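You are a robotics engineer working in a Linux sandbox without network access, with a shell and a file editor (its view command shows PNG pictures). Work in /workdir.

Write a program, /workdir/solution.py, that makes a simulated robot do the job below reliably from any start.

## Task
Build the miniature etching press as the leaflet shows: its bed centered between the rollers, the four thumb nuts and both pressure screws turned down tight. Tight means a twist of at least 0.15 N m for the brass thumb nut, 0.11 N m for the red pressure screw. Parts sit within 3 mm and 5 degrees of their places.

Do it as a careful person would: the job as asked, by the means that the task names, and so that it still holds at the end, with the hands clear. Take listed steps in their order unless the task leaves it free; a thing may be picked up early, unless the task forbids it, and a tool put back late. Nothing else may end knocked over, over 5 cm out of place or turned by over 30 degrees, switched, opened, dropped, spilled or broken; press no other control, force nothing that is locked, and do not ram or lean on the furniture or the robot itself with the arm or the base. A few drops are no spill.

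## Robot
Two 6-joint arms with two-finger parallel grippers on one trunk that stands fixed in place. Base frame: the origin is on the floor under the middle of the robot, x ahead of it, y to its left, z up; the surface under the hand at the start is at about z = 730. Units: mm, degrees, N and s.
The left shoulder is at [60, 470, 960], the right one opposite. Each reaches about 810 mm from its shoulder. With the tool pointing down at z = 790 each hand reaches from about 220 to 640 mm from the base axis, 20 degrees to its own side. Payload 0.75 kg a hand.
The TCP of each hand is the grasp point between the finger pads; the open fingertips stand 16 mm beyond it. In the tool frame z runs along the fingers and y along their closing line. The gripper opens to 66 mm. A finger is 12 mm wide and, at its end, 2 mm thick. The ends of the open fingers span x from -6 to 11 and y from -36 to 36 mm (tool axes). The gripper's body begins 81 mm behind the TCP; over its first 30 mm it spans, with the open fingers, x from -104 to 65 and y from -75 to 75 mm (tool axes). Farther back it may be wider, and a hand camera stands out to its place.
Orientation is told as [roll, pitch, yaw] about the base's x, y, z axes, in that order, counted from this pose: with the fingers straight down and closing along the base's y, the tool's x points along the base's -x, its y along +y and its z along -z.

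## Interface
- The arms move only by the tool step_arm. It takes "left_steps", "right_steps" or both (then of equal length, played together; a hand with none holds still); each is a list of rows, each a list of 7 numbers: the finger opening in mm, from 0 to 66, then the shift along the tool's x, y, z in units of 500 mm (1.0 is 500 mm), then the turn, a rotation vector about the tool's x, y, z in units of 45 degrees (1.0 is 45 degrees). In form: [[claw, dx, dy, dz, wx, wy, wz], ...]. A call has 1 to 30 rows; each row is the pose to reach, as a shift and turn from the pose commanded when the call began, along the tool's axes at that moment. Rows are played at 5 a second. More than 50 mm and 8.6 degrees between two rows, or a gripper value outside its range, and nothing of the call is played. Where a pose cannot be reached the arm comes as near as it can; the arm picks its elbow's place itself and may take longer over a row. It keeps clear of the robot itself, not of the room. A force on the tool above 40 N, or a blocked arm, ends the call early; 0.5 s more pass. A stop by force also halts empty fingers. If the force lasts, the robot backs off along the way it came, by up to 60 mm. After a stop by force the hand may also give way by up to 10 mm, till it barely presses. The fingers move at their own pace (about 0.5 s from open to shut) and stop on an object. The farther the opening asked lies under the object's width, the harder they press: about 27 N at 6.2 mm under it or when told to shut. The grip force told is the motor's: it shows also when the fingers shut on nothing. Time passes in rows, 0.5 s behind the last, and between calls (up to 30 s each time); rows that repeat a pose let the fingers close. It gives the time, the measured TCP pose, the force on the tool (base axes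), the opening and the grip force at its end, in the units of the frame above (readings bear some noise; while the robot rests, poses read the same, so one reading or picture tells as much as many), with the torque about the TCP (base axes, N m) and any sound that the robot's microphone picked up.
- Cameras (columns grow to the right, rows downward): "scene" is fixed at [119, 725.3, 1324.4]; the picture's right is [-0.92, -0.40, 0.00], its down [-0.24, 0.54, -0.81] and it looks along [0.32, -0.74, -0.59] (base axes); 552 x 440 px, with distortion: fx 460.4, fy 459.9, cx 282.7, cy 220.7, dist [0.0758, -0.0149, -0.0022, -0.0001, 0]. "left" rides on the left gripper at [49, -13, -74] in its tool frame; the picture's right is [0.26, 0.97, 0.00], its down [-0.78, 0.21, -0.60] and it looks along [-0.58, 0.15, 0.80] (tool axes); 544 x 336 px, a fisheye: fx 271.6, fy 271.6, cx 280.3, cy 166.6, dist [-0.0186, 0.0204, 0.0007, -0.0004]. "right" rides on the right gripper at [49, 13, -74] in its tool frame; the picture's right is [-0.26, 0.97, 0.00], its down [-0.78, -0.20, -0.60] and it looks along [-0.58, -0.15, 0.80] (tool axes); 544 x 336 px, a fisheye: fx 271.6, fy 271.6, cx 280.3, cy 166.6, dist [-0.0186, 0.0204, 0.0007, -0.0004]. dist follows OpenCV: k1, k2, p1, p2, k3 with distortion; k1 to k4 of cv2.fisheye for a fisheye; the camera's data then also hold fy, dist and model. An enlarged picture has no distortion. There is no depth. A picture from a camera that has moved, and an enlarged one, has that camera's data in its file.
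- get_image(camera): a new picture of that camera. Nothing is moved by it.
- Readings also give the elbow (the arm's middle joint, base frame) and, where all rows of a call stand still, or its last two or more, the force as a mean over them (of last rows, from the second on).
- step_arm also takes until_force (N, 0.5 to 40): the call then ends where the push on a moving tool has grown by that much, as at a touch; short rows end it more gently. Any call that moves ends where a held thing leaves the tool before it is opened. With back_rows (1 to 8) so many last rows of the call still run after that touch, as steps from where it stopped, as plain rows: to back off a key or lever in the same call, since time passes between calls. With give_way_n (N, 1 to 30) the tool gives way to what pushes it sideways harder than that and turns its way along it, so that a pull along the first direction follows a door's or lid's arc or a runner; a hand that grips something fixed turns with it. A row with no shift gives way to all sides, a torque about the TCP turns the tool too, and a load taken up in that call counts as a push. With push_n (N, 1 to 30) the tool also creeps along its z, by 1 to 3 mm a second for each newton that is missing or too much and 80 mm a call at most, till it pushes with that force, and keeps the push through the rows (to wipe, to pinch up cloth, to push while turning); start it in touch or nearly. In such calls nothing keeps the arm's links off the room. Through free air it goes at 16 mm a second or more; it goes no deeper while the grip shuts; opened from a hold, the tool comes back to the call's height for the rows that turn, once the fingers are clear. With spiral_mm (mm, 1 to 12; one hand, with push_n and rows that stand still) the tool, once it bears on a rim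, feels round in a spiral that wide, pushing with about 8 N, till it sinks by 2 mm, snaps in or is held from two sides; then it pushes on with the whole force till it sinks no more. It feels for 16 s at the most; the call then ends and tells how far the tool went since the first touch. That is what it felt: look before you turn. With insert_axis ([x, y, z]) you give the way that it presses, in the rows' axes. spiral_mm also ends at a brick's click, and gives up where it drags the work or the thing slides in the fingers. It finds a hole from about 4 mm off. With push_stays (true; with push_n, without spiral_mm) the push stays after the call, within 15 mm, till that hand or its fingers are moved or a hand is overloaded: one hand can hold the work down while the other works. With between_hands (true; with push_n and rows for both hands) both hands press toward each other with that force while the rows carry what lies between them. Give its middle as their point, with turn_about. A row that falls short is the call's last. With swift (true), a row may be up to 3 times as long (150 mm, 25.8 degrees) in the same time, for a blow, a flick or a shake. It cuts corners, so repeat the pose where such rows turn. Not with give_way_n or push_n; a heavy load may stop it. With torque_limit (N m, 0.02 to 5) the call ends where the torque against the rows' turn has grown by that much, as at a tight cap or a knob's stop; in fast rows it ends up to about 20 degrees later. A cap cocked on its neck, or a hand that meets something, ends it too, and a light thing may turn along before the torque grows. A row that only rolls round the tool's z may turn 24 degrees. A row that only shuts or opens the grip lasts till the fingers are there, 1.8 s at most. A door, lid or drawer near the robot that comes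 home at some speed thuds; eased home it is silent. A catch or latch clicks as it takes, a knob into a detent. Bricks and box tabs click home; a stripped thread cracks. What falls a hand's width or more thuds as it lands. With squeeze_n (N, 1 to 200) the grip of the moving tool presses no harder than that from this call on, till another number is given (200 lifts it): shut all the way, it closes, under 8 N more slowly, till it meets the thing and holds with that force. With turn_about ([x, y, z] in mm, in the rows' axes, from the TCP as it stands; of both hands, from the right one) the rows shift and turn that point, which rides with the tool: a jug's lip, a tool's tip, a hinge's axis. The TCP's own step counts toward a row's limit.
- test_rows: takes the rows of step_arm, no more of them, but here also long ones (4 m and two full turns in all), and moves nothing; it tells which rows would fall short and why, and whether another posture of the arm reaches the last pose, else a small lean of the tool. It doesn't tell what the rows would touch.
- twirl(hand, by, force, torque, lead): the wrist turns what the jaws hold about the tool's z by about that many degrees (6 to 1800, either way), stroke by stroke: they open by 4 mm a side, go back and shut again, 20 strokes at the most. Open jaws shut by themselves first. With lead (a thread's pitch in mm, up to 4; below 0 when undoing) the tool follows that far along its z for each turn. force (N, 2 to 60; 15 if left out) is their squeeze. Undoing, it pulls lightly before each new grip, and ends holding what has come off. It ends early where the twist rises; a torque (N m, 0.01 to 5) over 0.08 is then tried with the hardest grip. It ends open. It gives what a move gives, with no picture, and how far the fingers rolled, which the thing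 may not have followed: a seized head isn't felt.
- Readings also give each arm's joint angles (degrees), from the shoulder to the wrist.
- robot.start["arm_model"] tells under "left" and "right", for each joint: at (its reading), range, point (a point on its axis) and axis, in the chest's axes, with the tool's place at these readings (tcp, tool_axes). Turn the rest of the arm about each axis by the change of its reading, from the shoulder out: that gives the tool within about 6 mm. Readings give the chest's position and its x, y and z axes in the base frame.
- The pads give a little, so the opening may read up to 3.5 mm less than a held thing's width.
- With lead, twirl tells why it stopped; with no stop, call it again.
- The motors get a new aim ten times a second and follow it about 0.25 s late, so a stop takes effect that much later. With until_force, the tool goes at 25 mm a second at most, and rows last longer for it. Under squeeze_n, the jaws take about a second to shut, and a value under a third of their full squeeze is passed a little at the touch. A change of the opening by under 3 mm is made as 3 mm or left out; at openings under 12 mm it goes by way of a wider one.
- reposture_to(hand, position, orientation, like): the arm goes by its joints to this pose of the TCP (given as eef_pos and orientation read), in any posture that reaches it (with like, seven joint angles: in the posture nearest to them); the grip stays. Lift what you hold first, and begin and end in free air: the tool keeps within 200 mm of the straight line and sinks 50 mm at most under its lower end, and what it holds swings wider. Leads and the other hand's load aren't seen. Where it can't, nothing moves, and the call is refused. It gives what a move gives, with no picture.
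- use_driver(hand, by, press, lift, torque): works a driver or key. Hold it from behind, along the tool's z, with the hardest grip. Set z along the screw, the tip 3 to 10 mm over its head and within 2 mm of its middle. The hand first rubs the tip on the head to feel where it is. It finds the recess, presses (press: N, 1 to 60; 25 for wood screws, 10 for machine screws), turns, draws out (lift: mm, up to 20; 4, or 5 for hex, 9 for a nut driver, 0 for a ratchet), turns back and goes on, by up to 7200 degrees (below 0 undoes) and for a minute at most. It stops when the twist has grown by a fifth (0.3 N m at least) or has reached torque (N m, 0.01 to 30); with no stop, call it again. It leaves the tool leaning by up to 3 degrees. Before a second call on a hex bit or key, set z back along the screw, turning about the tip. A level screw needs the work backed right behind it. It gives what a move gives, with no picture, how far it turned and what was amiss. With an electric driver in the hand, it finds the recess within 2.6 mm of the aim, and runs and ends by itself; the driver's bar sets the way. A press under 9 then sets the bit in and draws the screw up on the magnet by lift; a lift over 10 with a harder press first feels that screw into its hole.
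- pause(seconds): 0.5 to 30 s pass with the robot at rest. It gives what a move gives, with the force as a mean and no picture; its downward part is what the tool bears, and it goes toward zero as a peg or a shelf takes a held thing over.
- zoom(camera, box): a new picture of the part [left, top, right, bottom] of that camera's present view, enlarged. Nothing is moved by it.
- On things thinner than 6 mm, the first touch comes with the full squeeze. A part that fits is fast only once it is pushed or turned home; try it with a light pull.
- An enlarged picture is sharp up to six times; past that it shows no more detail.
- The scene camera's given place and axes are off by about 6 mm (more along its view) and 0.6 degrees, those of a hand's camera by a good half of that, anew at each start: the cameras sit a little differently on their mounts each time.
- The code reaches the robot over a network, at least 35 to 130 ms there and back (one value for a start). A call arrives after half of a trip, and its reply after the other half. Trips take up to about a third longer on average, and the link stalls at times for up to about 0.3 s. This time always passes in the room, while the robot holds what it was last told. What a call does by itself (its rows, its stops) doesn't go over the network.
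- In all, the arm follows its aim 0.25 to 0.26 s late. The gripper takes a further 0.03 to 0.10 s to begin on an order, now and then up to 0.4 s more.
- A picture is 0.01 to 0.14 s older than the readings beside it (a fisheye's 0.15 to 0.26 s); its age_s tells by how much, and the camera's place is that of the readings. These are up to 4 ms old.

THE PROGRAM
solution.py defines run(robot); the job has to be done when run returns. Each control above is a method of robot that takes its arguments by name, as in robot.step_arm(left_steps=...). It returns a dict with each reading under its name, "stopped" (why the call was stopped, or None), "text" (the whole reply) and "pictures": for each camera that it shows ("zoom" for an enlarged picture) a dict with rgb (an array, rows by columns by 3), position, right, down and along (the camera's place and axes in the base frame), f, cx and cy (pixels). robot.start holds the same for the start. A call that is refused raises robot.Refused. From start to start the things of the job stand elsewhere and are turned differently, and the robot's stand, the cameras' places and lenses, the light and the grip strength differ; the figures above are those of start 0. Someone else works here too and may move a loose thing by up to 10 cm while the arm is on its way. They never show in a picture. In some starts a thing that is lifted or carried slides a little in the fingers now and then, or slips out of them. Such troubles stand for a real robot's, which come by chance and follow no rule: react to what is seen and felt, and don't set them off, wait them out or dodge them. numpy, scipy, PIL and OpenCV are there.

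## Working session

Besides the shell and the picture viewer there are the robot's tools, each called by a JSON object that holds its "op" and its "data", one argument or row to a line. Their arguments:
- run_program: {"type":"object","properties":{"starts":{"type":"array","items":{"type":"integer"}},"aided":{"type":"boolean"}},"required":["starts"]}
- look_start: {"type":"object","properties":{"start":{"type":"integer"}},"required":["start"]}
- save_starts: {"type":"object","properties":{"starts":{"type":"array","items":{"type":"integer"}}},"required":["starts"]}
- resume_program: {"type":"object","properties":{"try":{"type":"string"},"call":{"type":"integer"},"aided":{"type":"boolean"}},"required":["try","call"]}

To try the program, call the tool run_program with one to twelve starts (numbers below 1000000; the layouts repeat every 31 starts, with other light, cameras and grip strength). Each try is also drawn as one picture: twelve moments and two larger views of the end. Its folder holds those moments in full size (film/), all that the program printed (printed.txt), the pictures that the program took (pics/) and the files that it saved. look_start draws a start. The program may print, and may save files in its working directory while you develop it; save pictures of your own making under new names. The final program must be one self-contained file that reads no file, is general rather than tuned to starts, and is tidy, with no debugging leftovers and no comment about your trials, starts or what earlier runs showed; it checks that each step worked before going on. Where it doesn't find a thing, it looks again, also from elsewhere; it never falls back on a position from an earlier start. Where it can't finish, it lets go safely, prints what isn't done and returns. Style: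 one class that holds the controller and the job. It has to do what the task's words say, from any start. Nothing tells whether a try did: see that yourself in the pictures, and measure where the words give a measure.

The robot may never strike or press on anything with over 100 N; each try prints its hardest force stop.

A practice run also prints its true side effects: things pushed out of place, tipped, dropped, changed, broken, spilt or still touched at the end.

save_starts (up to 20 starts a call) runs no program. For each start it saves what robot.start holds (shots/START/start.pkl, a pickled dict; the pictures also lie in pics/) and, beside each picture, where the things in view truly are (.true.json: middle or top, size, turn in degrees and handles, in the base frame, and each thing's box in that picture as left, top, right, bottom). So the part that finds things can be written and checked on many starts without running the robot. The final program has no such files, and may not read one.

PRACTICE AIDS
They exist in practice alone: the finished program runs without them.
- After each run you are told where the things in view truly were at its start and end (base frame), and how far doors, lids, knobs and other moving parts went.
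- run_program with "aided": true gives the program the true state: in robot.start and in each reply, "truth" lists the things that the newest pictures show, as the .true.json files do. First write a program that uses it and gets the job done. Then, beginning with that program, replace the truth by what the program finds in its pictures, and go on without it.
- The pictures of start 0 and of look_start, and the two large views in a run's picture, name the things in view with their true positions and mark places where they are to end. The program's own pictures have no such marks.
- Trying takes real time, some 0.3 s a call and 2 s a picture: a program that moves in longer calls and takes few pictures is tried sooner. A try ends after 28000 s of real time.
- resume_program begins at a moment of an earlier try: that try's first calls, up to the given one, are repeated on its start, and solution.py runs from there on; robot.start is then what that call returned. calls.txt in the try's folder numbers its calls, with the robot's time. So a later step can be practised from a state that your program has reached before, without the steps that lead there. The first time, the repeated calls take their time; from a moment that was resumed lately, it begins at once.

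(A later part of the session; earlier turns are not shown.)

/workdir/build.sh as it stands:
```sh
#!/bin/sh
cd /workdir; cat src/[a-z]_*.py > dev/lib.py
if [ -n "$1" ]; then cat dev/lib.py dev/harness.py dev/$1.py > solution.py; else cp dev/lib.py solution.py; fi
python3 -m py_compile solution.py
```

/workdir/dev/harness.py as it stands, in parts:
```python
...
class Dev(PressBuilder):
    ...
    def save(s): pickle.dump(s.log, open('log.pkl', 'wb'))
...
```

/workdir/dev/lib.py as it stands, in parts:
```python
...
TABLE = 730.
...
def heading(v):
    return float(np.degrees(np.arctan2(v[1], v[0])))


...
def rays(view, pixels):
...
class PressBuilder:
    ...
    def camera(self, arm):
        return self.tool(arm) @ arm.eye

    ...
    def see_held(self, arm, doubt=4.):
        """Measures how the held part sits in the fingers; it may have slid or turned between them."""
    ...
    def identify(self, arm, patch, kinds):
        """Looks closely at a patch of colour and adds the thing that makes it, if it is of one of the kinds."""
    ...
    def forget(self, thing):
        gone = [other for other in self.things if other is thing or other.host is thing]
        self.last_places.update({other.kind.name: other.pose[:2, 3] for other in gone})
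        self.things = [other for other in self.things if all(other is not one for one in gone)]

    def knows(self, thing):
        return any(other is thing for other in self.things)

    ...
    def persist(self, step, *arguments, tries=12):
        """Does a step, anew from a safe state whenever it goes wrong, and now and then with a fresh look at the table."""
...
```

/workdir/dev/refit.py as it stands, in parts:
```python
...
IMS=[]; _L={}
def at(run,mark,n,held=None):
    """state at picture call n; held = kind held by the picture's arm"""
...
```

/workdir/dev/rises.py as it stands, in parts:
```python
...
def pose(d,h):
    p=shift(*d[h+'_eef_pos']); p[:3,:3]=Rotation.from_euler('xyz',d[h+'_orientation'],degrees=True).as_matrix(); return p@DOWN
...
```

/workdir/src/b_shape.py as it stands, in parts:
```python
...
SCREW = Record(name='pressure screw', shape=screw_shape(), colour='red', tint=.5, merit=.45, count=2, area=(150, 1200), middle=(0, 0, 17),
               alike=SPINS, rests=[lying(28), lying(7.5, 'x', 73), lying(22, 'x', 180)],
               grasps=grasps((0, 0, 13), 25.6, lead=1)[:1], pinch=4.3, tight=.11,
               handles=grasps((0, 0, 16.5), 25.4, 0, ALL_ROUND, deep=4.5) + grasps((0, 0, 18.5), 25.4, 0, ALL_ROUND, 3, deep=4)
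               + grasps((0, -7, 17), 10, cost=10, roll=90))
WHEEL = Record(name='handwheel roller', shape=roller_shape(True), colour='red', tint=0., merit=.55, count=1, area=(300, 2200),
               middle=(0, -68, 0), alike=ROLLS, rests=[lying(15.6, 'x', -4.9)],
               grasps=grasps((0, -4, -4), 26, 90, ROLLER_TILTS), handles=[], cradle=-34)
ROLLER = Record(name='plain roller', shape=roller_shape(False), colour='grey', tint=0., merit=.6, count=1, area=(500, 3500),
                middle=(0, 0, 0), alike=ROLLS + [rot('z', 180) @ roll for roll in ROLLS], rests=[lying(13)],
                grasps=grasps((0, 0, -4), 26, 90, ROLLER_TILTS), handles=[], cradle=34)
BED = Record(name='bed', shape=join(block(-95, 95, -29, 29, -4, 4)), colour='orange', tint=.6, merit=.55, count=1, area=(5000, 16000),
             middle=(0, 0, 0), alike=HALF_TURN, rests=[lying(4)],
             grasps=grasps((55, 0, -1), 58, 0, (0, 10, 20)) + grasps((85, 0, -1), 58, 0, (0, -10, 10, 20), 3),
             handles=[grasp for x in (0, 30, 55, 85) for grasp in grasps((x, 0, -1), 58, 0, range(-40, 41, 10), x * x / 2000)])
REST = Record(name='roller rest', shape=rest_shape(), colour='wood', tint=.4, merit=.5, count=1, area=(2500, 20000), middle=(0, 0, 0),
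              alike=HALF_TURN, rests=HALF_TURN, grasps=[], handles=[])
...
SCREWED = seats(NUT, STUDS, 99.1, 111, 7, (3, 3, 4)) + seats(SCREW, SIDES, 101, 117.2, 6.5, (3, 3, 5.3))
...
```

```bash
cd /workdir && cat dev/harness.py dev/full.py dev/x17.py; cat dev/refit.py dev/state.py dev/offall.sh dev/nt.sh; cat dev/offplan.py
```

```text
# ================================================================ DEV
import pickle, time
np.set_printoptions(precision=2, suppress=True, linewidth=220)
class Dev(PressBuilder):
    def __init__(s, robot, path=None):
        if path: s.robot = robot; s.reading = robot.start; s.restore('/workdir/runs/%s.pkl' % path)
        else: super().__init__(robot); s.log = []; s.n = 0
        s.rec('start', {}, robot.start)
    def rec(s, name, kw, r):
        d = {k: v for k, v in r.items() if k != 'pictures'}
        d['pics'] = {c: {**{k: v for k, v in p.items() if k != 'rgb'}, 'png': cv2.imencode('.png', np.ascontiguousarray(p['rgb'][:, :, ::-1]))[1]} for c, p in (r.get('pictures') or {}).items()}
        s.log.append((s.n, name, kw, d, dict(belief=s.belief.copy(), arms={a.name: dict(eye=a.eye, command=a.command, droop=a.droop.copy(), grip=a.grip) for a in s.arms})))
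    def call(s, control, **kw):
        t = time.time(); r = super().call(control, **kw); s.n += 1; s.rec(control, kw, r); s.log[-1][3]['real'] = time.time() - t
        if r.get('truth') is not None:
            tr = r['truth']; s.truth = {'all': sum(tr.values(), []) if isinstance(tr, dict) else tr}
        if r.get('stopped') and 'torque_limit' not in kw: print(s.n, 'STOP', control, r['stopped']); s.note(s.n, 'STOP', r['stopped'])
        for l in r['text'].split('\n'):
            if re.search('sound|heard|thud|crack|click', l): s.note(s.n, 'SOUND', l)
        return r
    def save(s): pickle.dump(s.log, open('log.pkl', 'wb'))
    def show(s, a, tag=''):
        L = s.reading; h = a.name
        print(s.n, tag, 't', L['t'], 'tool', s.tool(a)[:3, 3], 'dq', s.read_joints(a) - inverse(a.side, a.command), 'F', L[h + '_ft_force'], 'w', L[h + '_gripper_width'], L[h + '_gripper_force'])
    def draw(s, view, items, text=''):
        im = (255 * (view.rgb / 255.) ** .75).astype(np.uint8)
        for k, (shape, pose, bl) in enumerate(items):
            p, _, _ = visible(view, shape, pose, bl, 4)
            if len(p):
                for u in project(view, apply(pose, p)): cv2.circle(im, (int(u[0] * 16), int(u[1] * 16)), 12, [(255, 0, 0), (255, 255, 0), (255, 0, 255)][k % 3], -1, cv2.LINE_AA, 4)
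        cv2.putText(im, text, (4, 20), 0, .65, (0, 0, 0), 4); cv2.putText(im, text, (4, 20), 0, .65, (255, 255, 0), 1)
        cv2.imwrite('v%04d.jpg' % s.n, im[:, :, ::-1])
    def trace(s, arm, view, found, thing, patch, results):
        if thing.kind is REST: s.note(s.n, 'rest options', [('%.2f %.2f' % (r[0], r[1].score), [k.cradle for k in r[3]]) for r in results if r[2].kind is REST])
        t = '%s s%.2f n%d b%.2f i%.2f t%.2f w%.2f' % (thing.kind.name[:9], found.score, len(found.points), found.bare, found.inside, found.tint, found.whole)
        s.note(s.n, 'id', t, thing.pose[:3, 3]); s.draw(view, [(thing.shape, found.pose, s.blockers(arm, thing))], t)
    def absorb(s, arm, found, thing):
        old = s.camera(arm) @ found.pose
        c = super().absorb(arm, found, thing)
        s.note(s.n, 'absorb' if c < 14 else 'JUMP', arm.name, thing.kind.name, 'score %.2f chi %.1f' % (found.score, c), 'inn', untwist(inv(thing.pose) @ old), s.belief[arm.slots], s.belief[12:] if thing is s.frame else '')
        s.log[-1][4].setdefault('fits', []).append((arm.name, thing.kind.name, found.pose, found.information, found.score, s.read_joints(arm)))
        return c
    def note(s, *a):
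        with open('notes.txt', 'a') as f: print(*a, file=f)
    def trace_held(s, arm, view, found):
        t = 'held %s s%.2f n%d' % (arm.held.kind.name[:9], found.score, len(found.points))
        s.note(s.n, t, 'change', untwist(inv(arm.grip) @ arm.eye @ found.pose), 'pos', (arm.eye @ found.pose)[:3, 3], 'w', s.width(arm))
        s.draw(view, [(arm.held.kind.shape, found.pose, s.blockers(arm, arm.held))], t)
    def recognise(s, arm, view, thing, poses, doubt, tilt=2.):
        f = super().recognise(arm, view, thing, poses, doubt, tilt)
        if f.score and (thing.host or any(thing is t for t in s.things)):
            t = '%s s%.2f n%d t%.2f b%.2f' % (thing.kind.name, f.score, len(f.points), f.tint, f.bare)
            if (f.good or s.knows(thing)) and (getattr(s, 'drawn', (0, 0))[0] != s.n or f.score > s.drawn[1]): s.drawn = s.n, f.score; s.draw(view, [(thing.shape, f.pose, s.blockers(arm, thing))], t)
            if thing.host is not s.frame: s.note(s.n, 'see' if f.good else 'NOT SEEN', t, untwist(inv(poses[0]) @ s.camera(arm) @ f.pose))
        return f
    def hop(s, arm, pose, *a, **k):
        super().hop(arm, pose, *a, **k)
        s.note(s.n, 'hop err', (s.tool(arm) - pose)[:3, 3], untwist(inv(pose) @ s.tool(arm))[3:], 'droop', arm.droop)
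    def sink(s, arm, depth, *a):
        p = s.tool(arm); r = super().sink(arm, depth, *a)
        s.note(s.n, 'sink %.1f short %.1f' % (depth, r), 'moved', (s.tool(arm) - p)[:3, 3], 'F', s.reading[arm.name + '_ft_force']); return r
    def take(s, plan):
        s.note(s.n, '-- take', plan.arm.name, plan.thing.kind.name, plan.thing.pose[:3, 3], 'cost %.1f' % plan.cost, 'tilt %.0f' % angle(-(plan.thing.pose @ plan.tool)[:3, 2], UP), 't', s.reading['t']); super().take(plan)
    def put_aside(s, arm):
        s.note(s.n, '-- aside', arm.held.kind.name); super().put_aside(arm); s.note(s.n, 'put at', arm.goal[:3, 3])
    def move_frame(s, way):
        s.note(s.n, '-- move frame', way); super().move_frame(way); s.note(s.n, 'frame at', s.belief[12:])
    def insert(s, arm, host, seat):
        s.note(s.n, '-- insert', arm.name, seat.kind.name, seat.pose[:3, 3], 't', s.reading['t']); super().insert(arm, host, seat); s.note(s.n, 'inserted', s.miss(arm, host, seat))
    def failed(s, error):
        import traceback
        s.note(s.n, '!!!! FAILED', repr(error), 't', s.reading['t'], [f.name for f in traceback.extract_tb(error.__traceback__)][1:]); print(s.n, 'once more:', error); return error
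    def persist(s, step, *a, **k):
        r = super().persist(step, *a, **k); s.mark(step.__name__ + ' ' + (a[0].kind.name if a and hasattr(a[0], 'kind') else '')); return r
    def roll(s, arm, deg, *a, **k):
        r = super().roll(arm, deg, *a, **k); R = s.reading; h = arm.name
        s.note(s.n, 'roll %.0f op %.0f' % (deg, arm.opening), a, k.get('torque_limit', ''), 't %.0f' % R['t'], 'tip', apply(inv(s.frame.pose) @ s.tool(arm), [0, 0, 16]), 'left %.0f' % s.roll_left(arm), 'F', R[h + '_ft_force'], 'Mz', R[h + '_moment'][2], 'w', R[h + '_gripper_width'], R[h + '_gripper_force'], R['stopped'] or '')
        return r
    def rise(s, arm, h):
        p = s.tool(arm); super().rise(arm, h); out = unit([*wrist(arm.side, p)[:2], 0]); d = (s.tool(arm) - p)[:3, 3]
        s.note(s.n, 'rise %.0f' % h, np.array([d @ out, d @ np.cross(UP, out), d[2]]))
    def see_seated(s, arm, thing, doubt, *a):
        r = super().see_seated(arm, thing, doubt, *a)
        if thing.host is s.frame: s.note(s.n, 'see_seated', r, 's%.2f' % (s.drawn[1] if getattr(s, 'drawn', (0,))[0] == s.n else 0), thing.kind.name, thing.seat[:3, 3], 'tilt %.1f' % angle(thing.seat[:3, 2], UP))
        return r
    def verdict(s, arm, thing, seat, turns):
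        r = super().verdict(arm, thing, seat, turns)
        s.note(s.n, 'seated', r, seat.kind.name, (thing.seat - seat.pose)[:3, 3], '%.1f' % difference(seat.kind, thing.seat, seat.pose)[1], 'TRUE', s.truth_of(thing)); return r
    def truth_of(s, thing):
        T = getattr(s, 'truth', {}); fr = [t for t in T.get('all', []) if 'frame' in t['name']]
        if not fr: return ''
        F = shift(*fr[0]['centre'][:2], TABLE) @ rot('z', fr[0]['yaw'] + 90); word = thing.kind.name.split()[0] if thing.kind.name.split()[0] not in ('thumb', 'pressure') else thing.kind.name.split()[1]
        c = [apply(inv(F), t['centre']) for t in T['all'] if word in t['name'] and 'block' not in t['name']]
        return min(c, key=lambda p: norm(p - thing.seat[:3, 3])).round(1) if c else ''
    def slide(s, thing, seat):
        s.note(s.n, '-- slide', thing.kind.name, (thing.seat - seat.pose)[:3, 3]); return super().slide(thing, seat)
    def press_home(s, thing):
        s.note(s.n, '-- press', thing.kind.name, thing.seat[:3, 3]); return super().press_home(thing)
    def let_go(s, arm):
        k = arm.held.kind.name; p = s.tool(arm); n = s.n; super().let_go(arm); h = arm.name + '_eef_pos'; P = [np.array(e[3][h]) for e in s.log[-5:] if h in e[3]]
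        s.note(s.n, 'let go', k, *np.diff(P, axis=0))
    def tighten(s, arm, kind, opening):
        s.tw = []; r = super().tighten(arm, kind, opening)
        s.note(s.n, 'tighten', r, kind.name, opening, 'idle', np.array(s.tw[:3]), np.array(s.tw[3:]) - np.mean(s.tw[:3])); return r
    def twist_by(s, arm, degrees):
        r = super().twist_by(arm, degrees); s.tw.append(r); return r
    def mark(s, name):
        state = {k: v for k, v in s.__dict__.items() if k not in ('robot', 'log', 'reading')}
        class Pk(pickle.Pickler):
            def persistent_id(self, o): return IDS.get(id(o))
        with open('state_%d.pkl' % s.n, 'wb') as f: Pk(f).dump(state)
        s.note(s.n, '==== MARK', name, 't', s.reading['t'])
    def restore(s, path):
        class Un(pickle.Unpickler):
            def persistent_load(self, k): return NAMED[k]
        s.__dict__.update(Un(open(path, 'rb')).load()); s.log = []
NAMED = {k.name: k for k in KINDS}; NAMED.update({'seat%d' % i: t for i, t in enumerate(LAID + SCREWED + HOLES)}); IDS = {id(v): k for k, v in NAMED.items()}
def run(robot):
    s=Dev(robot)
    try: s.build()
    finally: s.save()
def run(robot):
    s=Dev(robot,'039_start0/state_410')
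    ROLLER_SEAT.slack=(7,2.2,2.4)
    try:
        s.persist(s.lay,LAID[5],tries=3)
        ROLLER_SEAT.slack=(1.,1.5,2.4)
        try: s.persist(s.recheck,ROLLER_SEAT,tries=1)
        except RuntimeError as e: s.recover(s.right); s.recover(s.left)
        s.persist(s.lay,LAID[6],tries=3)
        for seat in LAID[7:]: s.persist(s.lay,seat,tries=3)
        BED_SEAT.pose=shift(4)@BED_SEAT.pose
        s.persist(s.recheck,BED_SEAT,tries=2)
        BED_SEAT.pose=shift(-4)@BED_SEAT.pose
        s.persist(s.recheck,BED_SEAT,tries=2)
    except RuntimeError as e: print('gave up',e)
    finally: s.save()
import sys,glob; sys.path.insert(0,'/workdir/dev')
exec(open('/workdir/dev/lib.py').read()); exec(open('/workdir/dev/harness.py').read())
from util import load,pics,mont
class Off(Dev):
    def note(s,*a): print(*a)
    def draw(s,view,items,text=''):
        im = (255 * (view.rgb / 255.) ** .75).astype(np.uint8)
        for k, (shape, pose, bl) in enumerate(items):
            p, _, _ = visible(view, shape, pose, bl, 4)
            for u in project(view, apply(pose, p)) if len(p) else (): cv2.circle(im, (int(u[0] * 16), int(u[1] * 16)), 12, [(255, 0, 0), (255, 255, 0), (255, 0, 255)][k % 3], -1, cv2.LINE_AA, 4)
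        cv2.putText(im, text, (4, 20), 0, .65, (0, 0, 0), 4); cv2.putText(im, text, (4, 20), 0, .65, (255, 255, 0), 1); IMS.append(im)
IMS=[]; _L={}
def at(run,mark,n,held=None):
    """state at picture call n; held = kind held by the picture's arm"""
    d=sorted(glob.glob(f"/workdir/runs/{run}*"))[0]
    if run not in _L: _L[run]=load(run)
    L=_L[run]; s=Off.__new__(Off); s.restore(d+f'/state_{mark}.pkl' if isinstance(mark,int) else '/workdir/runs/'+mark+'.pkl')
    e=[e for e in L if e[0]==n][0]; p=pics([x for x in L if n-6<=x[0]<=n])[n]
    s.reading=p['read']; s.belief=e[4]['belief'].copy(); s.n=n; s.log=[e]; arm=s.left if p['cam']=='left' else s.right
    arm.grip=e[4]['arms'][arm.name]['grip']
    if held:
        arm.held=min((t for t in s.things if t.kind is held and not t.done),key=lambda t:0); arm.held.host=None
    s.settle()
    return s,arm,make_view(p)
import sys,glob; sys.path.insert(0,'/workdir/dev')
exec(open('/workdir/dev/lib.py').read()); exec(open('/workdir/dev/harness.py').read())
def state(run,n):
    s=Dev.__new__(Dev); s.restore(glob.glob(f'/workdir/runs/{run}*')[0]+f'/state_{n}.pkl'); return s
#!/bin/sh
cd /workdir; (python3 dev/offplan.py 0 1 2 3 4 5 6 7 8 9 > /tmp/o1 2>&1 & python3 dev/offplan.py 10 11 12 13 14 15 16 17 18 19 > /tmp/o2 2>&1; wait); cat /tmp/o1 /tmp/o2 | sed -E 's/ [lr]:[a-z]+\([-0-9,]+\)c[0-1]\.[0-9] t[0-9]+ r5[0-8][0-9] t[0-9]+/ ./g; s/ [lr]:[a-z]+\([-0-9,]+\)c[0-1]\.[0-9] t[0-9]+ r4[0-9][0-9] t[0-9]+/ ./g; s/ [lr]:[a-z]+\([-0-9,]+\)c[0-2]\.[0-9] t[0-9]+ ASIDE\([-0-9,]+\)/ A/g'
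#!/bin/sh
# notes of run $1 between calls $2 and $3 (brief unless $4)
awk -v a=$2 -v b=$3 '{n=($1+0>0)?$1+0:n} n>=a&&n<=b' runs/$1/notes.txt | if [ -z "$4" ]; then grep -v "absorb\|roll -"; else cat; fi | sed 's/np.float64//g; s/  */ /g' | cut -c1-${W:-190}
import sys,json,pickle,time
sys.path.insert(0,'/workdir/dev')
from lib import *
np.set_printoptions(precision=0,suppress=True,linewidth=200)
NAMES={'handwheel roller':WHEEL,'miniature press bed':BED,'plain steel roller':ROLLER,'brass lower bearing':LOWER,'black upper bearing':UPPER,'press bridge':BRIDGE,'brass thumb nut':NUT,'red pressure screw':SCREW,'screw block':BLOCK}
FR={0:(515,30),5:(465,80),3:(515,-120),4:(415,30),8:(465,80),11:(515,-20),13:(415,-20),14:(415,80),16:(515,-20)}
class R: Refused=ValueError
class Off(PressBuilder):
    def take(s,plan):
        a=plan.arm; t=plan.thing
        s.out.append('%s:%s(%d,%d)c%.1f t%d'%(a.name[0],t.kind.name.split()[0][:5],*t.pose[:2,3],plan.cost,angle(-(t.pose@plan.tool)[:3,2],UP)))
        a.held,a.span,a.grip=t,plan.width-1,plan.grip; t.host=None
    def put_aside(s,arm):
        t=arm.held
        _,g=s.easiest_goal(arm,t,arm.grip,arm.span,s.resting_places(t))
        if g is None: raise RuntimeError('no place')
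        t.pose=g; arm.held=None; s.out.append('ASIDE(%d,%d,%d)'%tuple(g[:3,3]))
    def move_frame(s,way):
        arm,o,h=s.handle_for(way)
        b=s.in_the_way(s.frame.pose,way,9)
        if b: raise RuntimeError('way blocked by '+b[0].kind.name)
        s.belief[12:14]+=way; s.settle(); s.out.append('FRAME %s->%s'%(arm.name[0],s.belief[12:14]))
    def lay(s,seat):
        arm=s.fetch(seat); t=arm.held; arm.held=None
        tool=arm.goal@inv(arm.grip)
        s.out.append('r%d t%d'%(norm(wrist(arm.side,shift(z=seat.entry)@tool)),angle(-tool[:3,2],UP)))
        t.host=s.frame; t.seat=inv(s.frame.pose)@arm.goal; t.done=True; s.settle()
    def look_for(s,k): pass
def world(k):
    r=R(); r.start=pickle.load(open(f'/workdir/shots/{k}/start.pkl','rb'))
    s=Off(r); seen={}; s.out=[]
    for c in('scene','left','right'):
        for t in json.load(open(f'/workdir/shots/{k}/pics/000_{c}.true.json'))['things']:
            seen[(t['name'],tuple(t['centre']))]=t
    T=list(seen.values())
    f=FR.get(k) or [t['centre'][:2] for t in T if 'frame' in t['name']][0]
    s.frame=a_thing(FRAME,None); s.things=[s.frame]; s.belief[12:14]=f; s.settle(); s.middle=np.array(f)
    add=lambda kind,p: s.things.append(a_thing(kind,p))
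    for t in T:
        kind=NAMES.get(t['name'])
        if kind is None or kind is BLOCK: continue
        rest=lying(25) if kind in(WHEEL,ROLLER) else kind.rests[1 if kind is SCREW and t['tilt']>50 else 0]
        p=shift(*t['centre'][:2],TABLE)@rot('z',t['yaw']+90)@rest
        if kind is WHEEL: p=p@shift(y=10)
        add(kind,p)
    w,ro=s.loose(WHEEL)[0],s.loose(ROLLER)[0]
    add(REST,placed(w.pose,[*(w.pose+ro.pose)[:2,3]/2,TABLE]))
    sc=[t for t in s.loose(SCREW) if t.pose[2,2]>.9]
    if len(sc)==2: add(BLOCK,shift(*(sc[0].pose+sc[1].pose)[:2,3]/2,TABLE)@rot('z',heading((sc[0].pose-sc[1].pose)[:2,3])))
    else: add(BLOCK,placed(sc[0].pose,[*sc[0].pose[:2,3],TABLE])@shift(y=-26)@rot('z',90))
    X,Y=np.mgrid[:MAP_SIZE[0],:MAP_SIZE[1]]*CELL+MAP_CORNER[:,None,None]
    s.bare=(X>f[0]-240)&(X<f[0]+230)&(abs(Y-f[1])<520)
    return s
if __name__=='__main__':
    for k in map(int,sys.argv[1:]) if sys.argv[1:] else range(20):
        s=world(k); t=time.time()
        try:
            s.place_frame()
            for seat in LAID+SCREWED: s.lay(seat)
        except RuntimeError as e: s.out.append('!!!! %s'%e)
        print(k,s.middle,'%.0fs'%(time.time()-t),' '.join(s.out),flush=True)
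```

```bash
cd /workdir && ./build.sh full && W=150 dev/nt.sh 042_start41 290 312; ls runs/042_start41/state_* runs/042_start40/state_* runs/042_start44/state_* | tr '\n' ' '; sh dev/offall.sh
```

```text
290 sink 59.3 short 0.5 moved [ 1.63 -0. -58.86] F [1.3, -0.4, 3.3]
290 inserted [ 2.09 0.14 0.43 -0.07 -0.11 0.15]
294 rise 40 [-0.12 -0.64 41.24]
294 let go lower bearing [ 0. -0.1 0. ] [ 0.1 -0.2 0. ] [ 0.1 -0.2 0. ] [-0.6 -0.4 41.2]
295 see frame s0.89 n237 t0.91 b0.00 [ 0.6 0.28 1.86 0.28 -0.01 0.06]
296 see_seated True s0.84 lower bearing [-0.41 41.92 25.93] tilt 0.7
296 seated 1 lower bearing [-0.41 -0.08 -0.97] 0.8 TRUE [ 1.1 41.2 26. ]
296 ==== MARK lay lower bearing t 366.6
303 rest options [('0.00 0.33', [-34, 34]), ('0.00 0.38', [-34]), ('0.00 0.34', [34]), ('0.41 0.49', []), ('0.00 0.27', [-34, 34]), ('0.00 0.42', [-34
303 id roller re s0.49 n415 b0.17 i0.98 t0.72 w0.75 [ 488.59 -210.91 730. ]
307 rest options [('0.00 0.54', [-34, 34]), ('0.00 0.56', [-34]), ('0.48 0.57', [34]), ('0.50 0.59', []), ('0.00 0.62', [-34, 34]), ('0.46 0.54', [-34
307 id roller re s0.63 n561 b0.01 i1.00 t0.93 w0.81 [ 544.54 -226.84 730. ]
308 id handwheel s0.55 n101 b0.04 i0.99 t0.38 w0.73 [ 499.74 -220.16 745.6 ]
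312 id handwheel s0.79 n181 b0.00 i0.99 t0.49 w0.87 [ 503.46 -232.69 745.6 ]
runs/042_start40/state_1046.pkl runs/042_start40/state_1106.pkl runs/042_start40/state_1203.pkl runs/042_start40/state_1206.pkl runs/042_start40/state_222.pkl runs/042_start40/state_262.pkl runs/042_start40/state_320.pkl runs/042_start40/state_357.pkl runs/042_start40/state_37.pkl runs/042_start40/state_534.pkl runs/042_start40/state_583.pkl runs/042_start40/state_621.pkl runs/042_start40/state_628.pkl runs/042_start40/state_696.pkl runs/042_start40/state_732.pkl runs/042_start40/state_761.pkl runs/042_start40/state_768.pkl runs/042_start40/state_854.pkl runs/042_start40/state_88.pkl runs/042_start40/state_916.pkl runs/042_start40/state_975.pkl runs/042_start41/state_1016.pkl runs/042_start41/state_1097.pkl runs/042_start41/state_1408.pkl runs/042_start41/state_213.pkl runs/042_start41/state_258.pkl runs/042_start41/state_296.pkl runs/042_start41/state_37.pkl runs/042_start41/state_564.pkl runs/042_start41/state_634.pkl runs/042_start41/state_671.pkl runs/042_start41/state_735.pkl runs/042_start41/state_768.pkl runs/042_start41/state_830.pkl runs/042_start41/state_85.pkl runs/042_start41/state_871.pkl runs/042_start41/state_921.pkl runs/042_start41/state_928.pkl runs/042_start44/state_1103.pkl runs/042_start44/state_1258.pkl runs/042_start44/state_1261.pkl runs/042_start44/state_1264.pkl runs/042_start44/state_139.pkl runs/042_start44/state_242.pkl runs/042_start44/state_287.pkl runs/042_start44/state_354.pkl runs/042_start44/state_394.pkl runs/042_start44/state_41.pkl runs/042_start44/state_429.pkl runs/042_start44/state_468.pkl runs/042_start44/state_515.pkl runs/042_start44/state_522.pkl runs/042_start44/state_565.pkl runs/042_start44/state_596.pkl runs/042_start44/state_632.pkl runs/042_start44/state_639.pkl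 runs/042_start44/state_737.pkl runs/042_start44/state_835.pkl runs/042_start44/state_923.pkl runs/042_start44/state_987.pkl 0 [515  30] 6s A FRAME l->[326.  30.] FRAME l->[326. -14.] . A . . . . . . . . . . . . . .
1 [515.  30.] 5s A FRAME l->[326.  30.] FRAME l->[326. -14.] . . . . r:plain(648,-158)c2.3 t30 r533 t0 . l:upper(739,252)c18.1 t50 ASIDE(460,440,741) . . l:bridg(659,422)c3.3 t20 ASIDE(440,480,735) . . . . . . .
2 [465. -70.] 6s A FRAME r->[312. -70.] FRAME r->[298. -70.] FRAME r->[298. -14.] . . . . . . l:upper(637,230)c2.6 t10 r530 t10 . . . . . . . .
3 [ 515 -120] 5s FRAME r->[ 326. -120.] A FRAME r->[326. -16.] . . . r:bed(570,10)c6.8 t20 ASIDE(420,-200,734) . . . . . l:bridg(627,130)c10.8 t40 ASIDE(440,300,735) . . . . . . .
4 [415  30] 9s FRAME l->[312.  30.] FRAME l->[298.  30.] A FRAME l->[298. -14.] . . . . . . . . l:bridg(562,87)c3.3 t20 ASIDE(480,280,735) . . . . A . . .
5 [465  80] 9s FRAME l->[312.  80.] FRAME l->[298.  80.] A A FRAME l->[298. -16.] . l:lower(716,293)c5.8 t30 ASIDE(400,160,739) . . . . . . . . . . . . . .
6 [515.  30.] 6s A FRAME l->[326.  30.] FRAME l->[326. -14.] . A . . . . . . . . . . . . . .
7 [515. -20.] 7s FRAME r->[326. -20.] . . . . . l:upper(680,246)c4.4 t30 ASIDE(340,280,741) . l:upper(708,188)c7.9 t40 ASIDE(420,180,741) . . . . . . . . .
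8 [465  80] 6s A A FRAME l->[312.  80.] FRAME l->[298.  80.] A FRAME l->[298. -16.] . A . . . . . r:upper(533,-29)c3.8 t20 ASIDE(380,-300,741) . . . . . . . . .
9 [515.  30.] 7s A A FRAME l->[326.  30.] A FRAME l->[326. -14.] . . . . . . A . . . . . . . . r:press(508,-169)c31.1 t3 ASIDE(380,-280,737) r:press(380,-280)c8.7 t26 ASIDE(487,-305,758) .
10 [465. -70.] 6s A A FRAME r->[312. -70.] FRAME r->[298. -70.] FRAME r->[298. -14.] . . . . . . A . . . . . . . . .
11 [515 -20] 6s A A FRAME r->[326. -20.] . A . . . . . . . . . . . . . .
12 [415. -20.] 6s A A FRAME r->[312. -20.] FRAME r->[284. -20.] . . . . . . . . . . . . . . .
13 [415 -20] 8s A FRAME r->[312. -20.] A FRAME r->[284. -20.] . l:lower(546,-9)c5.1 t30 ASIDE(480,280,739) . . . . . . . . . . . . . .
14 [415  80] 9s A FRAME l->[312.  80.] FRAME l->[284.  80.] A A FRAME l->[284.  -8.] r:lower(562,-19)c5.7 t30 ASIDE(280,-200,739) . l:lower(720,297)c8.7 t40 ASIDE(460,360,739) . . . . . A . . . . . . . . .
15 [465.  80.] 7s A A FRAME l->[312.  80.] FRAME l->[298.  80.] FRAME l->[298. -16.] . l:lower(688,289)c3.1 t20 ASIDE(440,360,739) . . . . . . . . . . . . . .
16 [515 -20] 5s A A FRAME r->[326. -20.] . . . . . . . . . . . . . . .
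17 [465.  30.] 6s A FRAME l->[312.  30.] FRAME l->[298.  30.] A FRAME l->[298. -14.] . A . . . . . l:upper(594,2)c15.5 t40 ASIDE(380,240,741) . . . . . . . . .
18 [415.  80.] 6s A FRAME l->[312.  80.] FRAME l->[284.  80.] A A FRAME l->[284.  -8.] . . . . . . . . . . . . . . .
19 [515.  80.] 7s A A FRAME l->[326.  80.] A FRAME l->[326. -16.] . . . . r:plain(639,-122)c2.9 t31 r499 t10 l:upper(663,381)c2.2 t10 r584 t10 l:upper(690,285)c4.5 t30 ASIDE(460,280,741) . . . . . . . . r:press(460,-170)c6.2 t33 ASIDE(471,-318,758) .
```

```bash
cd /workdir && cat > /tmp/t1.py <<'EOF'
exec(open('/workdir/dev/refit.py').read())
import time
for n in (303,307,410,526):
    s,arm,view=at('042_start41',296,n)
    for t in list(s.things):
        if t.kind in (REST,WHEEL,ROLLER): s.forget(t) if s.knows(t) else None
    s.zoom=lambda *a: view
    cam=s.camera(arm); ray=cam[:3,:3]@rays(view,[view.size/2])[0]
    patch=Record(colour='wood',area=8000,ray=ray,spot=cam[:3,3]+ray*(TABLE+10-cam[2,3])/ray[2])
    t0=time.time(); s.identify(arm,patch,[REST]); print('time',time.time()-t0)
    print(n,[(t.kind.name,t.pose[:3,3],round(heading(t.pose[:2,0]))) for t in s.things if t.kind in (REST,WHEEL,ROLLER)])
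cv2.imwrite('/workdir/pics/a.png',np.hstack([cv2.resize(i,(400,400)) for i in IMS])[:,:,::-1])
EOF
python3 /tmp/t1.py
```

```text
303 rest options [('0.68 0.70', [-34, 34]), ('0.58 0.68', [-34]), ('0.56 0.68', [34]), ('0.41 0.49', []), ('0.70 0.70', [-34, 34]), ('0.57 0.68', [-34]), ('0.59 0.70', [34]), ('0.41 0.49', [])]
303 id roller re s0.70 n625 b0.00 i1.00 t0.86 w0.74 [ 514.96 -199.35  730.  ]
303 absorb right roller rest score 0.70 chi 2.1 inn [0.37 1.23 1.69 1.92 1.08 0.08] [ 1.59  0.84 -1.12 -1.98 -0.38 -0.03] 
time 8.244640827178955
303 [('roller rest', array([ 531.67, -227.03,  730.  ]), -8), ('handwheel roller', array([ 497.97, -222.54,  755.  ]), -8), ('plain roller', array([ 565.37, -231.52,  755.  ]), -8)]
307 rest options [('0.60 0.61', [-34, 34]), ('0.49 0.58', [34]), ('0.50 0.59', []), ('0.55 0.65', [34]), ('0.50 0.59', [])]
307 id roller re s0.61 n686 b0.01 i1.00 t0.87 w0.81 [ 539.5  -237.78  730.  ]
307 absorb right roller rest score 0.61 chi 7.5 inn [-0.46  1.79  2.33  3.18  2.74  0.15] [ 1.61  0.85 -1.11 -2.12 -0.45  0.04] 
time 12.31547737121582
307 [('roller rest', array([ 530.39, -226.9 ,  730.  ]), -8), ('handwheel roller', array([ 496.69, -222.41,  755.  ]), -8), ('plain roller', array([ 564.09, -231.4 ,  755.  ]), -8)]
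410 rest options [('0.62 0.62', [-34, 34]), ('0.50 0.59', [34]), ('0.50 0.59', []), ('0.55 0.65', [34]), ('0.50 0.59', [])]
410 id roller re s0.62 n753 b0.01 i1.00 t0.88 w0.89 [ 542.94 -241.44  730.  ]
410 absorb right roller rest score 0.62 chi 5.0 inn [0.49 1.91 3.4  2.67 1.83 0.12] [ 1.64  0.84 -1.13 -2.67 -0.56  0.22] 
time 13.488131046295166
410 [('roller rest', array([ 532.81, -230.64,  730.  ]), -8), ('handwheel roller', array([ 499.12, -226.1 ,  755.  ]), -8), ('plain roller', array([ 566.51, -235.17,  755.  ]), -8)]
526 rest options [('0.63 0.64', [-34, 34]), ('0.51 0.60', [-34]), ('0.50 0.59', [34]), ('0.52 0.61', []), ('0.62 0.62', [-34, 34]), ('0.56 0.66', [34]), ('0.52 0.61', [])]
526 id roller re s0.64 n821 b0.02 i1.00 t0.87 w0.98 [ 527.39 -249.43  730.  ]
526 absorb right roller rest score 0.64 chi 2.7 inn [-0.31  1.06  1.09  2.01  1.54  0.09] [ 1.66  0.78 -1.1  -3.81 -0.46  0.39] 
time 11.427141904830933
526 [('roller rest', array([ 535.28, -238.74,  730.  ]), -8), ('handwheel roller', array([ 501.58, -234.22,  755.  ]), -8), ('plain roller', array([ 568.97, -243.26,  755.  ]), -8)]
```

```bash
cd /workdir && W=170 dev/nt.sh 042_start40 368 380; W=170 dev/nt.sh 042_start44 1160 1175; cat > /tmp/t2.py <<'EOF'
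exec(open('/workdir/dev/refit.py').read())
import time
for run,mark,n,kind in (('042_start40',357,373,BED),('042_start44',1103,1171,SCREW)):
    s,arm,view=at(run,mark,n,kind)
    s.zoom=lambda *a: view
    t0=time.time(); print(s.see_held(arm), time.time()-t0)
cv2.imwrite('/workdir/pics/a.png',np.hstack([cv2.resize(i,(544,544)) for i in IMS])[:,:,::-1])
EOF
python3 /tmp/t2.py
```

```text
368 see bed s0.87 n203 t0.86 b0.07 [ 0.95 0.52 0.45 -0.49 0.55 -0.08]
370 sink 7.4 short -0.6 moved [ 0.65 0.15 -8.07] F [-4.5, 5.1, 3.4]
372 rise 40 [ 0.49 -0.34 39.67]
373 held bed s0.85 n191 change [-4.72 0.26 -0.39 -0.24 -0.96 -0.28] pos [-55.85 -0.26 25.79] w 57.4
373 -- aside bed
377 held bed s0.86 n191 change [-0.05 -0. 0.06 0.03 0.04 0.01] pos [-55.91 -0.26 25.75] w 57.4
378 hop err [-1.2 3.06 -1.52] [-0.14 0.37 -0.2 ] droop [-0.27 0.47 0.76 0.36 0.44 -0.3 ]
1160 held pressure s0.51 n272 change [ 0.24 -0.15 0.07 -0.29 -0.19 -0.01] pos [ 0.87 -0.23 27.67] w 24.4
1161 see frame s0.86 n225 t1.00 b0.00 [ 0.38 -0.27 0.37 -0.87 0.28 -0.04]
1162 hop err [0.16 0.34 2.75] [0.16 0.16 0.04] droop [ 0.17 0.52 -0.28 0.17 0.55 0.2 ]
1163 sink 9.8 short 9.1 moved [ 1.07 4.21 -0.61] F [2.2, 6.8, 15.1]
1164 rise 1 [-1.36 0.35 3.34]
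1165 hop err [-0.25 0.71 -1.93] [-0.23 0.15 0.02] droop [ 0.23 0.54 -0.13 0.08 0.27 0.29]
1167 sink 5.1 short 0.3 moved [-0.09 0.04 -4.82] F [1.2, 2.9, 4.3]
1168 sink 6.0 short 5.9 moved [ 0.2 0. -0.09] F [1.6, 3.1, 13.1]
1169 rise 10 [-0.49 0.12 10.12]
1170 hop err [-0.75 0.51 -1.74] [-0.13 0.15 -0.18] droop [ 0.29 0.53 0.08 0.04 -0.01 0.27]
1171 held pressure s0.44 n256 change [-0.28 0.16 0.06 0.21 0.04 0.01] pos [ 1.16 -0.07 27.62] w 24.4
1172 see frame s0.80 n239 t1.00 b0.00 [-0.28 0.35 0.17 0.27 -0.07 -0.02]
1173 sink 5.0 short -0.1 moved [ 0.51 0.01 -5.14] F [0.6, 3.4, 4.7]
1174 sink 5.6 short 5.6 moved [ 0.2 0.09 -0. ] F [1.6, 5.0, 12.5]
1175 rise 10 [ 0.91 0.12 11.42]
373 held bed s0.97 n191 change [-2.3   0.23 -0.13 -0.1  -0.72 -0.3 ] pos [-53.53  -0.23  25.1 ] w 57.4
True 0.1889948844909668
1171 held pressure  s0.65 n171 change [ 0.13  0.18 -2.88  0.31 -1.14 -0.01] pos [ 0.71 -0.1  30.55] w 24.4
True 0.36861538887023926
```

```bash
cd /workdir && W=170 dev/nt.sh 042_start40 1100 1125; grep MARK runs/042_start40/notes.txt | tail -8; cat > dev/x18.py <<'EOF'
def run(robot):
    s=Dev(robot,'042_start40/state_1106')
    try:
        s.persist(s.screw_on, SCREWED[5])
    except RuntimeError as e: print('gave up',e)
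    finally: s.save()
EOF
./build.sh x18
```

```text
1100 roll 6 op 21 (4,) t 1641 tip [ -2.05 -42.95 109.97] left 278 F [-0.8, -2.1, 0.2] Mz 0.31 w 24.6 16.4 
1101 roll 6 op 21 (4,) t 1642 tip [ -2.13 -42.8 109.99] left 271 F [-1.9, -2.0, 0.5] Mz 0.26 w 24.6 16.2 
1102 roll 6 op 21 (4,) t 1644 tip [ -2.32 -42.6 109.99] left 266 F [-0.1, 0.7, 0.3] Mz 0.3 w 24.9 16.5 
1103 tighten True pressure screw 21.1 idle [0.06 0.12 0.06] [0.23 0.18 0.22]
1104 rise 40 [-0.73 -0.16 45.41]
1105 see frame s0.82 n171 t0.96 b0.00 [-1.36 -2.76 -1.32 0.34 0.05 0.07]
1106 see_seated True s0.64 pressure screw [ -0.46 -39.97 102.24] tilt 1.0
1106 seated 1 pressure screw [-0.46 2.03 1.24] 1.0 TRUE [ -1.4 -42.1 100. ]
1106 ==== MARK screw_on pressure screw t 1646.7
1106 !!!! FAILED RuntimeError('the pressure screw is out of reach') t 1646.7 ['screw_on', 'fetch', 'relay']
1108 !!!! FAILED RuntimeError('the pressure screw is out of reach') t 1649.8 ['screw_on', 'fetch', 'relay']
1115 see frame s0.77 n325 t0.82 b0.00 [-5.23 -5.46 -1.79 0.42 0.29 8.72]
1115 !!!! FAILED RuntimeError('the pressure screw is out of reach') t 1658.5 ['screw_on', 'fetch', 'relay']
1117 !!!! FAILED RuntimeError('the pressure screw is out of reach') t 1661.9 ['screw_on', 'fetch', 'relay']
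1123 id screw blo s0.33 n83 b0.00 i0.49 t0.77 w0.99 [ 260.22 -188.93 730. ]
768 ==== MARK recheck bed t 1009.4
854 ==== MARK screw_on thumb nut t 1161.6
916 ==== MARK screw_on thumb nut t 1282.3
975 ==== MARK screw_on thumb nut t 1401.0
1046 ==== MARK screw_on thumb nut t 1531.9
1106 ==== MARK screw_on pressure screw t 1646.7
1203 ==== MARK withdraw  t 1746.4
1206 ==== MARK withdraw  t 1749.0
```

{"op": "resume_program", "data": {
  "try": "042_start40",
  "call": 1106,
  "aided": true
}}

```text
start 40: the program ran to its end; ended at 1920 s after 171 calls; force stops 0; side effects: none; picture: runs/043_start40/film.png
truly, at the start (base frame, mm): handwheel roller middle [575.0, -199.0, 755.0], turned -95.0 degrees; miniature press bed middle [503.0, 173.0, 734.0], turned -84.0 degrees; plain steel roller middle [644.0, -195.0, 755.0], turned -95.0 degrees; brass lower bearing middle [482.0, -65.0, 739.0], turned -39.0 degrees; black upper bearing middle [355.0, 284.0, 741.0], turned 112.0 degrees; press bridge middle [354.0, 102.0, 736.0], turned -171.0 degrees; brass lower bearing middle [510.0, 390.0, 739.0], turned -86.0 degrees; black upper bearing middle [675.0, 348.0, 741.0], turned 135.0 degrees; press bridge middle [564.0, 312.0, 736.0], turned -85.0 degrees; brass thumb nut middle [320.0, -57.0, 737.0], turned -110.0 degrees; brass thumb nut middle [444.0, -134.0, 737.0], turned -75.0 degrees; red pressure screw middle [508.0, -169.0, 739.0], turned 11.0 degrees; brass thumb nut middle [397.0, -149.0, 737.0], turned -108.0 degrees; brass thumb nut middle [386.0, -283.0, 737.0], turned -63.0 degrees; red pressure screw middle [497.0, -254.0, 758.0], turned -101.0 degrees; screw block middle [502.0, -229.0, 741.0], turned -101.0 degrees
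truly, at the end (base frame, mm): handwheel roller middle [317.0, -25.0, 759.0], turned -84.0 degrees; miniature press bed middle [316.0, -16.0, 776.0], turned -84.0 degrees; plain steel roller middle [316.0, -16.0, 793.0], turned -84.0 degrees; brass lower bearing middle [321.0, -57.0, 756.0], turned -84.0 degrees; black upper bearing middle [320.0, -58.0, 796.0], turned -84.0 degrees; press bridge middle [311.0, 26.0, 817.0], turned -84.0 degrees; brass lower bearing middle [312.0, 26.0, 756.0], turned -84.0 degrees; black upper bearing middle [311.0, 26.0, 796.0], turned 96.0 degrees; press bridge middle [320.0, -57.0, 817.0], turned -84.0 degrees; brass thumb nut middle [350.0, -54.0, 828.0], turned -63.0 degrees; brass thumb nut middle [341.0, 29.0, 828.0], turned 97.0 degrees; red pressure screw middle [311.0, 26.0, 830.0], turned 32.0 degrees; brass thumb nut middle [281.0, 23.0, 827.0], turned 164.0 degrees; brass thumb nut middle [290.0, -61.0, 827.0], turned -39.0 degrees; red pressure screw middle [320.0, -57.0, 830.0], turned -26.0 degrees; miniature press frame middle [316.0, -16.0, 781.0], turned -84.0 degrees
1111 once more: the pressure screw is out of reach
1120 once more: there is no room for the fingers
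```

```bash
cd /workdir && W=170 dev/nt.sh 043_start40 1106 1215 | grep -v "hop err"
```

```text
1109 see pressure screw s0.64 n215 t0.73 b0.01 [-4.92 1.57 2.56 -0.48 -1.68 -0.51]
1110 see roller rest s0.71 n396 t1.00 b0.00 [ 0.6 -0.38 -0.38 0.07 -0.2 -2.9 ]
1111 see screw block s0.96 n219 t1.00 b0.00 [ 1.28 -2.44 2.85 0.57 0.51 -1.37]
1111 !!!! FAILED RuntimeError('the pressure screw is out of reach') t 1651.7 ['screw_on', 'fetch', 'relay']
1114 rise 7 [-0.62 0.25 9.35]
1114 -- take right pressure screw [ 514.21 -173.09 737.5 ] cost 7.1 tilt 35 t 1656.2
1117 see pressure screw s0.66 n154 t0.99 b0.00 [-3.61 5.35 -5.98 0.48 -0.01 0. ]
1119 see roller rest s0.72 n367 t1.00 b0.00 [ 1.28 -2.04 2.87 1.56 -0.48 -0.92]
1120 see screw block s0.85 n155 t0.95 b0.00 [-4.97 -3.6 -3.97 -0.85 0.06 -1.33]
1120 JUMP right screw block score 0.85 chi 15.5 inn [ 3.11 -1.78 -3.97 -0.85 0.06 -0.74] [-2.14 -0.14 -0.04 4.63 0.33 -1.1 ] 
1120 !!!! FAILED RuntimeError('there is no room for the fingers') t 1661.0 ['screw_on', 'fetch', 'relay', 'take', 'take', 'grip', 'close_in']
1123 rise 96 [-0.29 1.45 96.71]
1128 see frame s0.86 n283 t0.94 b0.00 [-4.78 -3.13 -2.39 0.61 0.28 8.13]
1128 -- take right pressure screw [ 520.33 -174.67 737.5 ] cost 42.1 tilt 17 t 1673.6
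1133 see pressure screw s0.67 n194 t0.65 b0.00 [ 3.58 1.04 10.11 -0.96 1.42 0.43]
1136 see pressure screw s0.59 n259 t0.73 b0.00 [-0.67 -0.93 -0.78 -1.36 -0.19 -0.06]
1138 see pressure screw s0.59 n265 t0.72 b0.01 [ 0. -0.17 -0.06 -1.03 0.04 0.01]
1139 sink 11.2 short -1.1 moved [ -0.54 -0.39 -12.31] F [-11.5, -6.8, 3.3]
1141 rise 40 [ 0.85 -0.22 40.44]
1142 held pressure s0.75 n244 change [ 0.45 0.12 0.43 -0.26 -0.1 0.55] pos [ 2.16 -16.57 21.75] w 9.8
1142 -- aside pressure screw
1146 held pressure s0.70 n245 change [-0.15 -0.23 0.04 -0.03 -0.14 0.02] pos [ 2.31 -16.52 21.52] w 9.8
1149 sink 8.9 short 3.8 moved [ 0.78 -0.6 -5.1 ] F [-11.7, 0.0, 15.7]
1153 rise 40 [ 0.64 0.09 41.23]
1153 let go pressure screw [-0.1 0.1 0.2] [ 1.3 -0.4 -0.3] [0.1 0.1 0. ] [ 0.6 -0.4 41.3]
1154 see pressure screw s0.68 n288 t0.69 b0.01 [ 1.04 0.11 1.28 1.22 -0.63 0.19]
1154 put at [ 460. -480. 737.5]
1154 -- take right pressure screw [ 460.06 -477.68 737.5 ] cost 8.4 tilt 26 t 1711.3
1158 see pressure screw s0.74 n178 t0.87 b0.02 [ 1.43 -1.29 -3.87 0.09 -0.19 0.06]
1161 see pressure screw s0.62 n346 t0.92 b0.01 [-0.85 0.3 -0.26 0.54 -0.04 0.01]
1163 see pressure screw s0.62 n344 t0.95 b0.00 [-0.39 -0.11 -0.42 0.2 0.16 -0.05]
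1165 see pressure screw s0.63 n345 t0.94 b0.01 [-0.33 -0.46 -0.67 0.1 -0.14 0.04]
1167 sink 19.3 short -0.6 moved [ -1.49 -0.88 -19.89] F [-3.6, 0.8, 4.8]
1169 rise 40 [ 3.16 -0.5 39.2 ]
1170 held pressure s0.59 n249 change [-2.07 0.72 0.91 1.3 1.77 -0.47] pos [-11.09 -0.72 20.69] w 24.4
1170 -- aside pressure screw
1170 -- insert right pressure screw [-26. 0. 28.] t 1735.0
1174 held pressure s0.61 n254 change [ 0.04 0.14 0.03 0.58 -0.06 -0.2 ] pos [-11.03 -0.86 20.7 ] w 24.4
1175 see screw block s0.94 n154 t1.00 b0.00 [ 4.7 0.94 -2.34 0.52 0.26 1.26]
1177 held pressure s0.59 n253 change [ 0.13 0.15 -0.02 0.69 -0.46 -0.22] pos [-10.96 -1.01 20.82] w 24.4
1178 see screw block s0.97 n103 t1.00 b0.00 [ 0.22 -0.04 0.37 0.22 0.35 -0.07]
1181 sink 6.2 short 3.4 moved [ 1.27 -0.44 -2.73] F [-9.0, -6.5, 9.3]
1182 rise 7 [1.38 0.73 6.98]
1184 held pressure s0.59 n253 change [ 0.05 0.04 -0.03 0.03 -0.13 -0.01] pos [-10.95 -1.05 20.88] w 24.4
1185 see screw block s0.96 n109 t1.00 b0.00 [-0.06 -0.22 -0.08 0.24 0.3 -0.07]
1187 sink 6.4 short 3.5 moved [ 1.93 0.45 -2.85] F [-10.0, -8.5, 8.4]
1188 rise 6 [1.18 0.68 6.5 ]
1191 sink 5.8 short -0.2 moved [ 0.97 0.11 -5.98] F [-7.1, -6.0, 2.7]
1192 sink 10.8 short 0.0 moved [ -0.82 -0.63 -10.83] F [-8.4, -8.2, 3.9]
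1192 inserted [ 0.1 -0.19 1.02 0.12 -0. -0. ]
1196 rise 40 [ 5.68 0.86 43.31]
1196 let go pressure screw [-0.2 1. -1. ] [0. 0. 0.] [0. 0. 0.] [ 3. 4.2 43.5]
1197 see pressure screw s0.66 n201 t0.92 b0.00 [ 0.51 -1.42 -1.47 0.26 0.05 1.03]
1197 put at [ 501.35 -265.36 758. ]
1197 -- take right pressure screw [ 503.3 -259.72 758. ] cost 0.1 tilt 0 t 1771.7
1201 see pressure screw s0.79 n151 t1.00 b0.00 [-1.1 0.47 -0.74 -0.02 0.24 -0.11]
1204 see pressure screw s0.62 n222 t0.89 b0.00 [-0. 0.17 1.23 -0.31 0.39 -0.54]
1206 see pressure screw s0.59 n316 t0.93 b0.00 [-0.1 -0.67 0.49 -0.88 0.41 -0.12]
1208 see pressure screw s0.61 n214 t0.89 b0.00 [-0.04 0.33 0.1 0.12 0.39 -4.23]
1209 sink 13.4 short -0.6 moved [ -0.22 -0.41 -13.97] F [-1.6, -0.8, 2.8]
1211 rise 40 [-0.49 0.75 40.21]
1212 held pressure s0.63 n279 change [ 1.17 -0.29 -1.02 0.24 -0.53 -0. ] pos [ 1.59 -0.29 29.32] w 24.4
1212 -- insert right pressure screw [ 0. 42. 101.] t 1793.3
```

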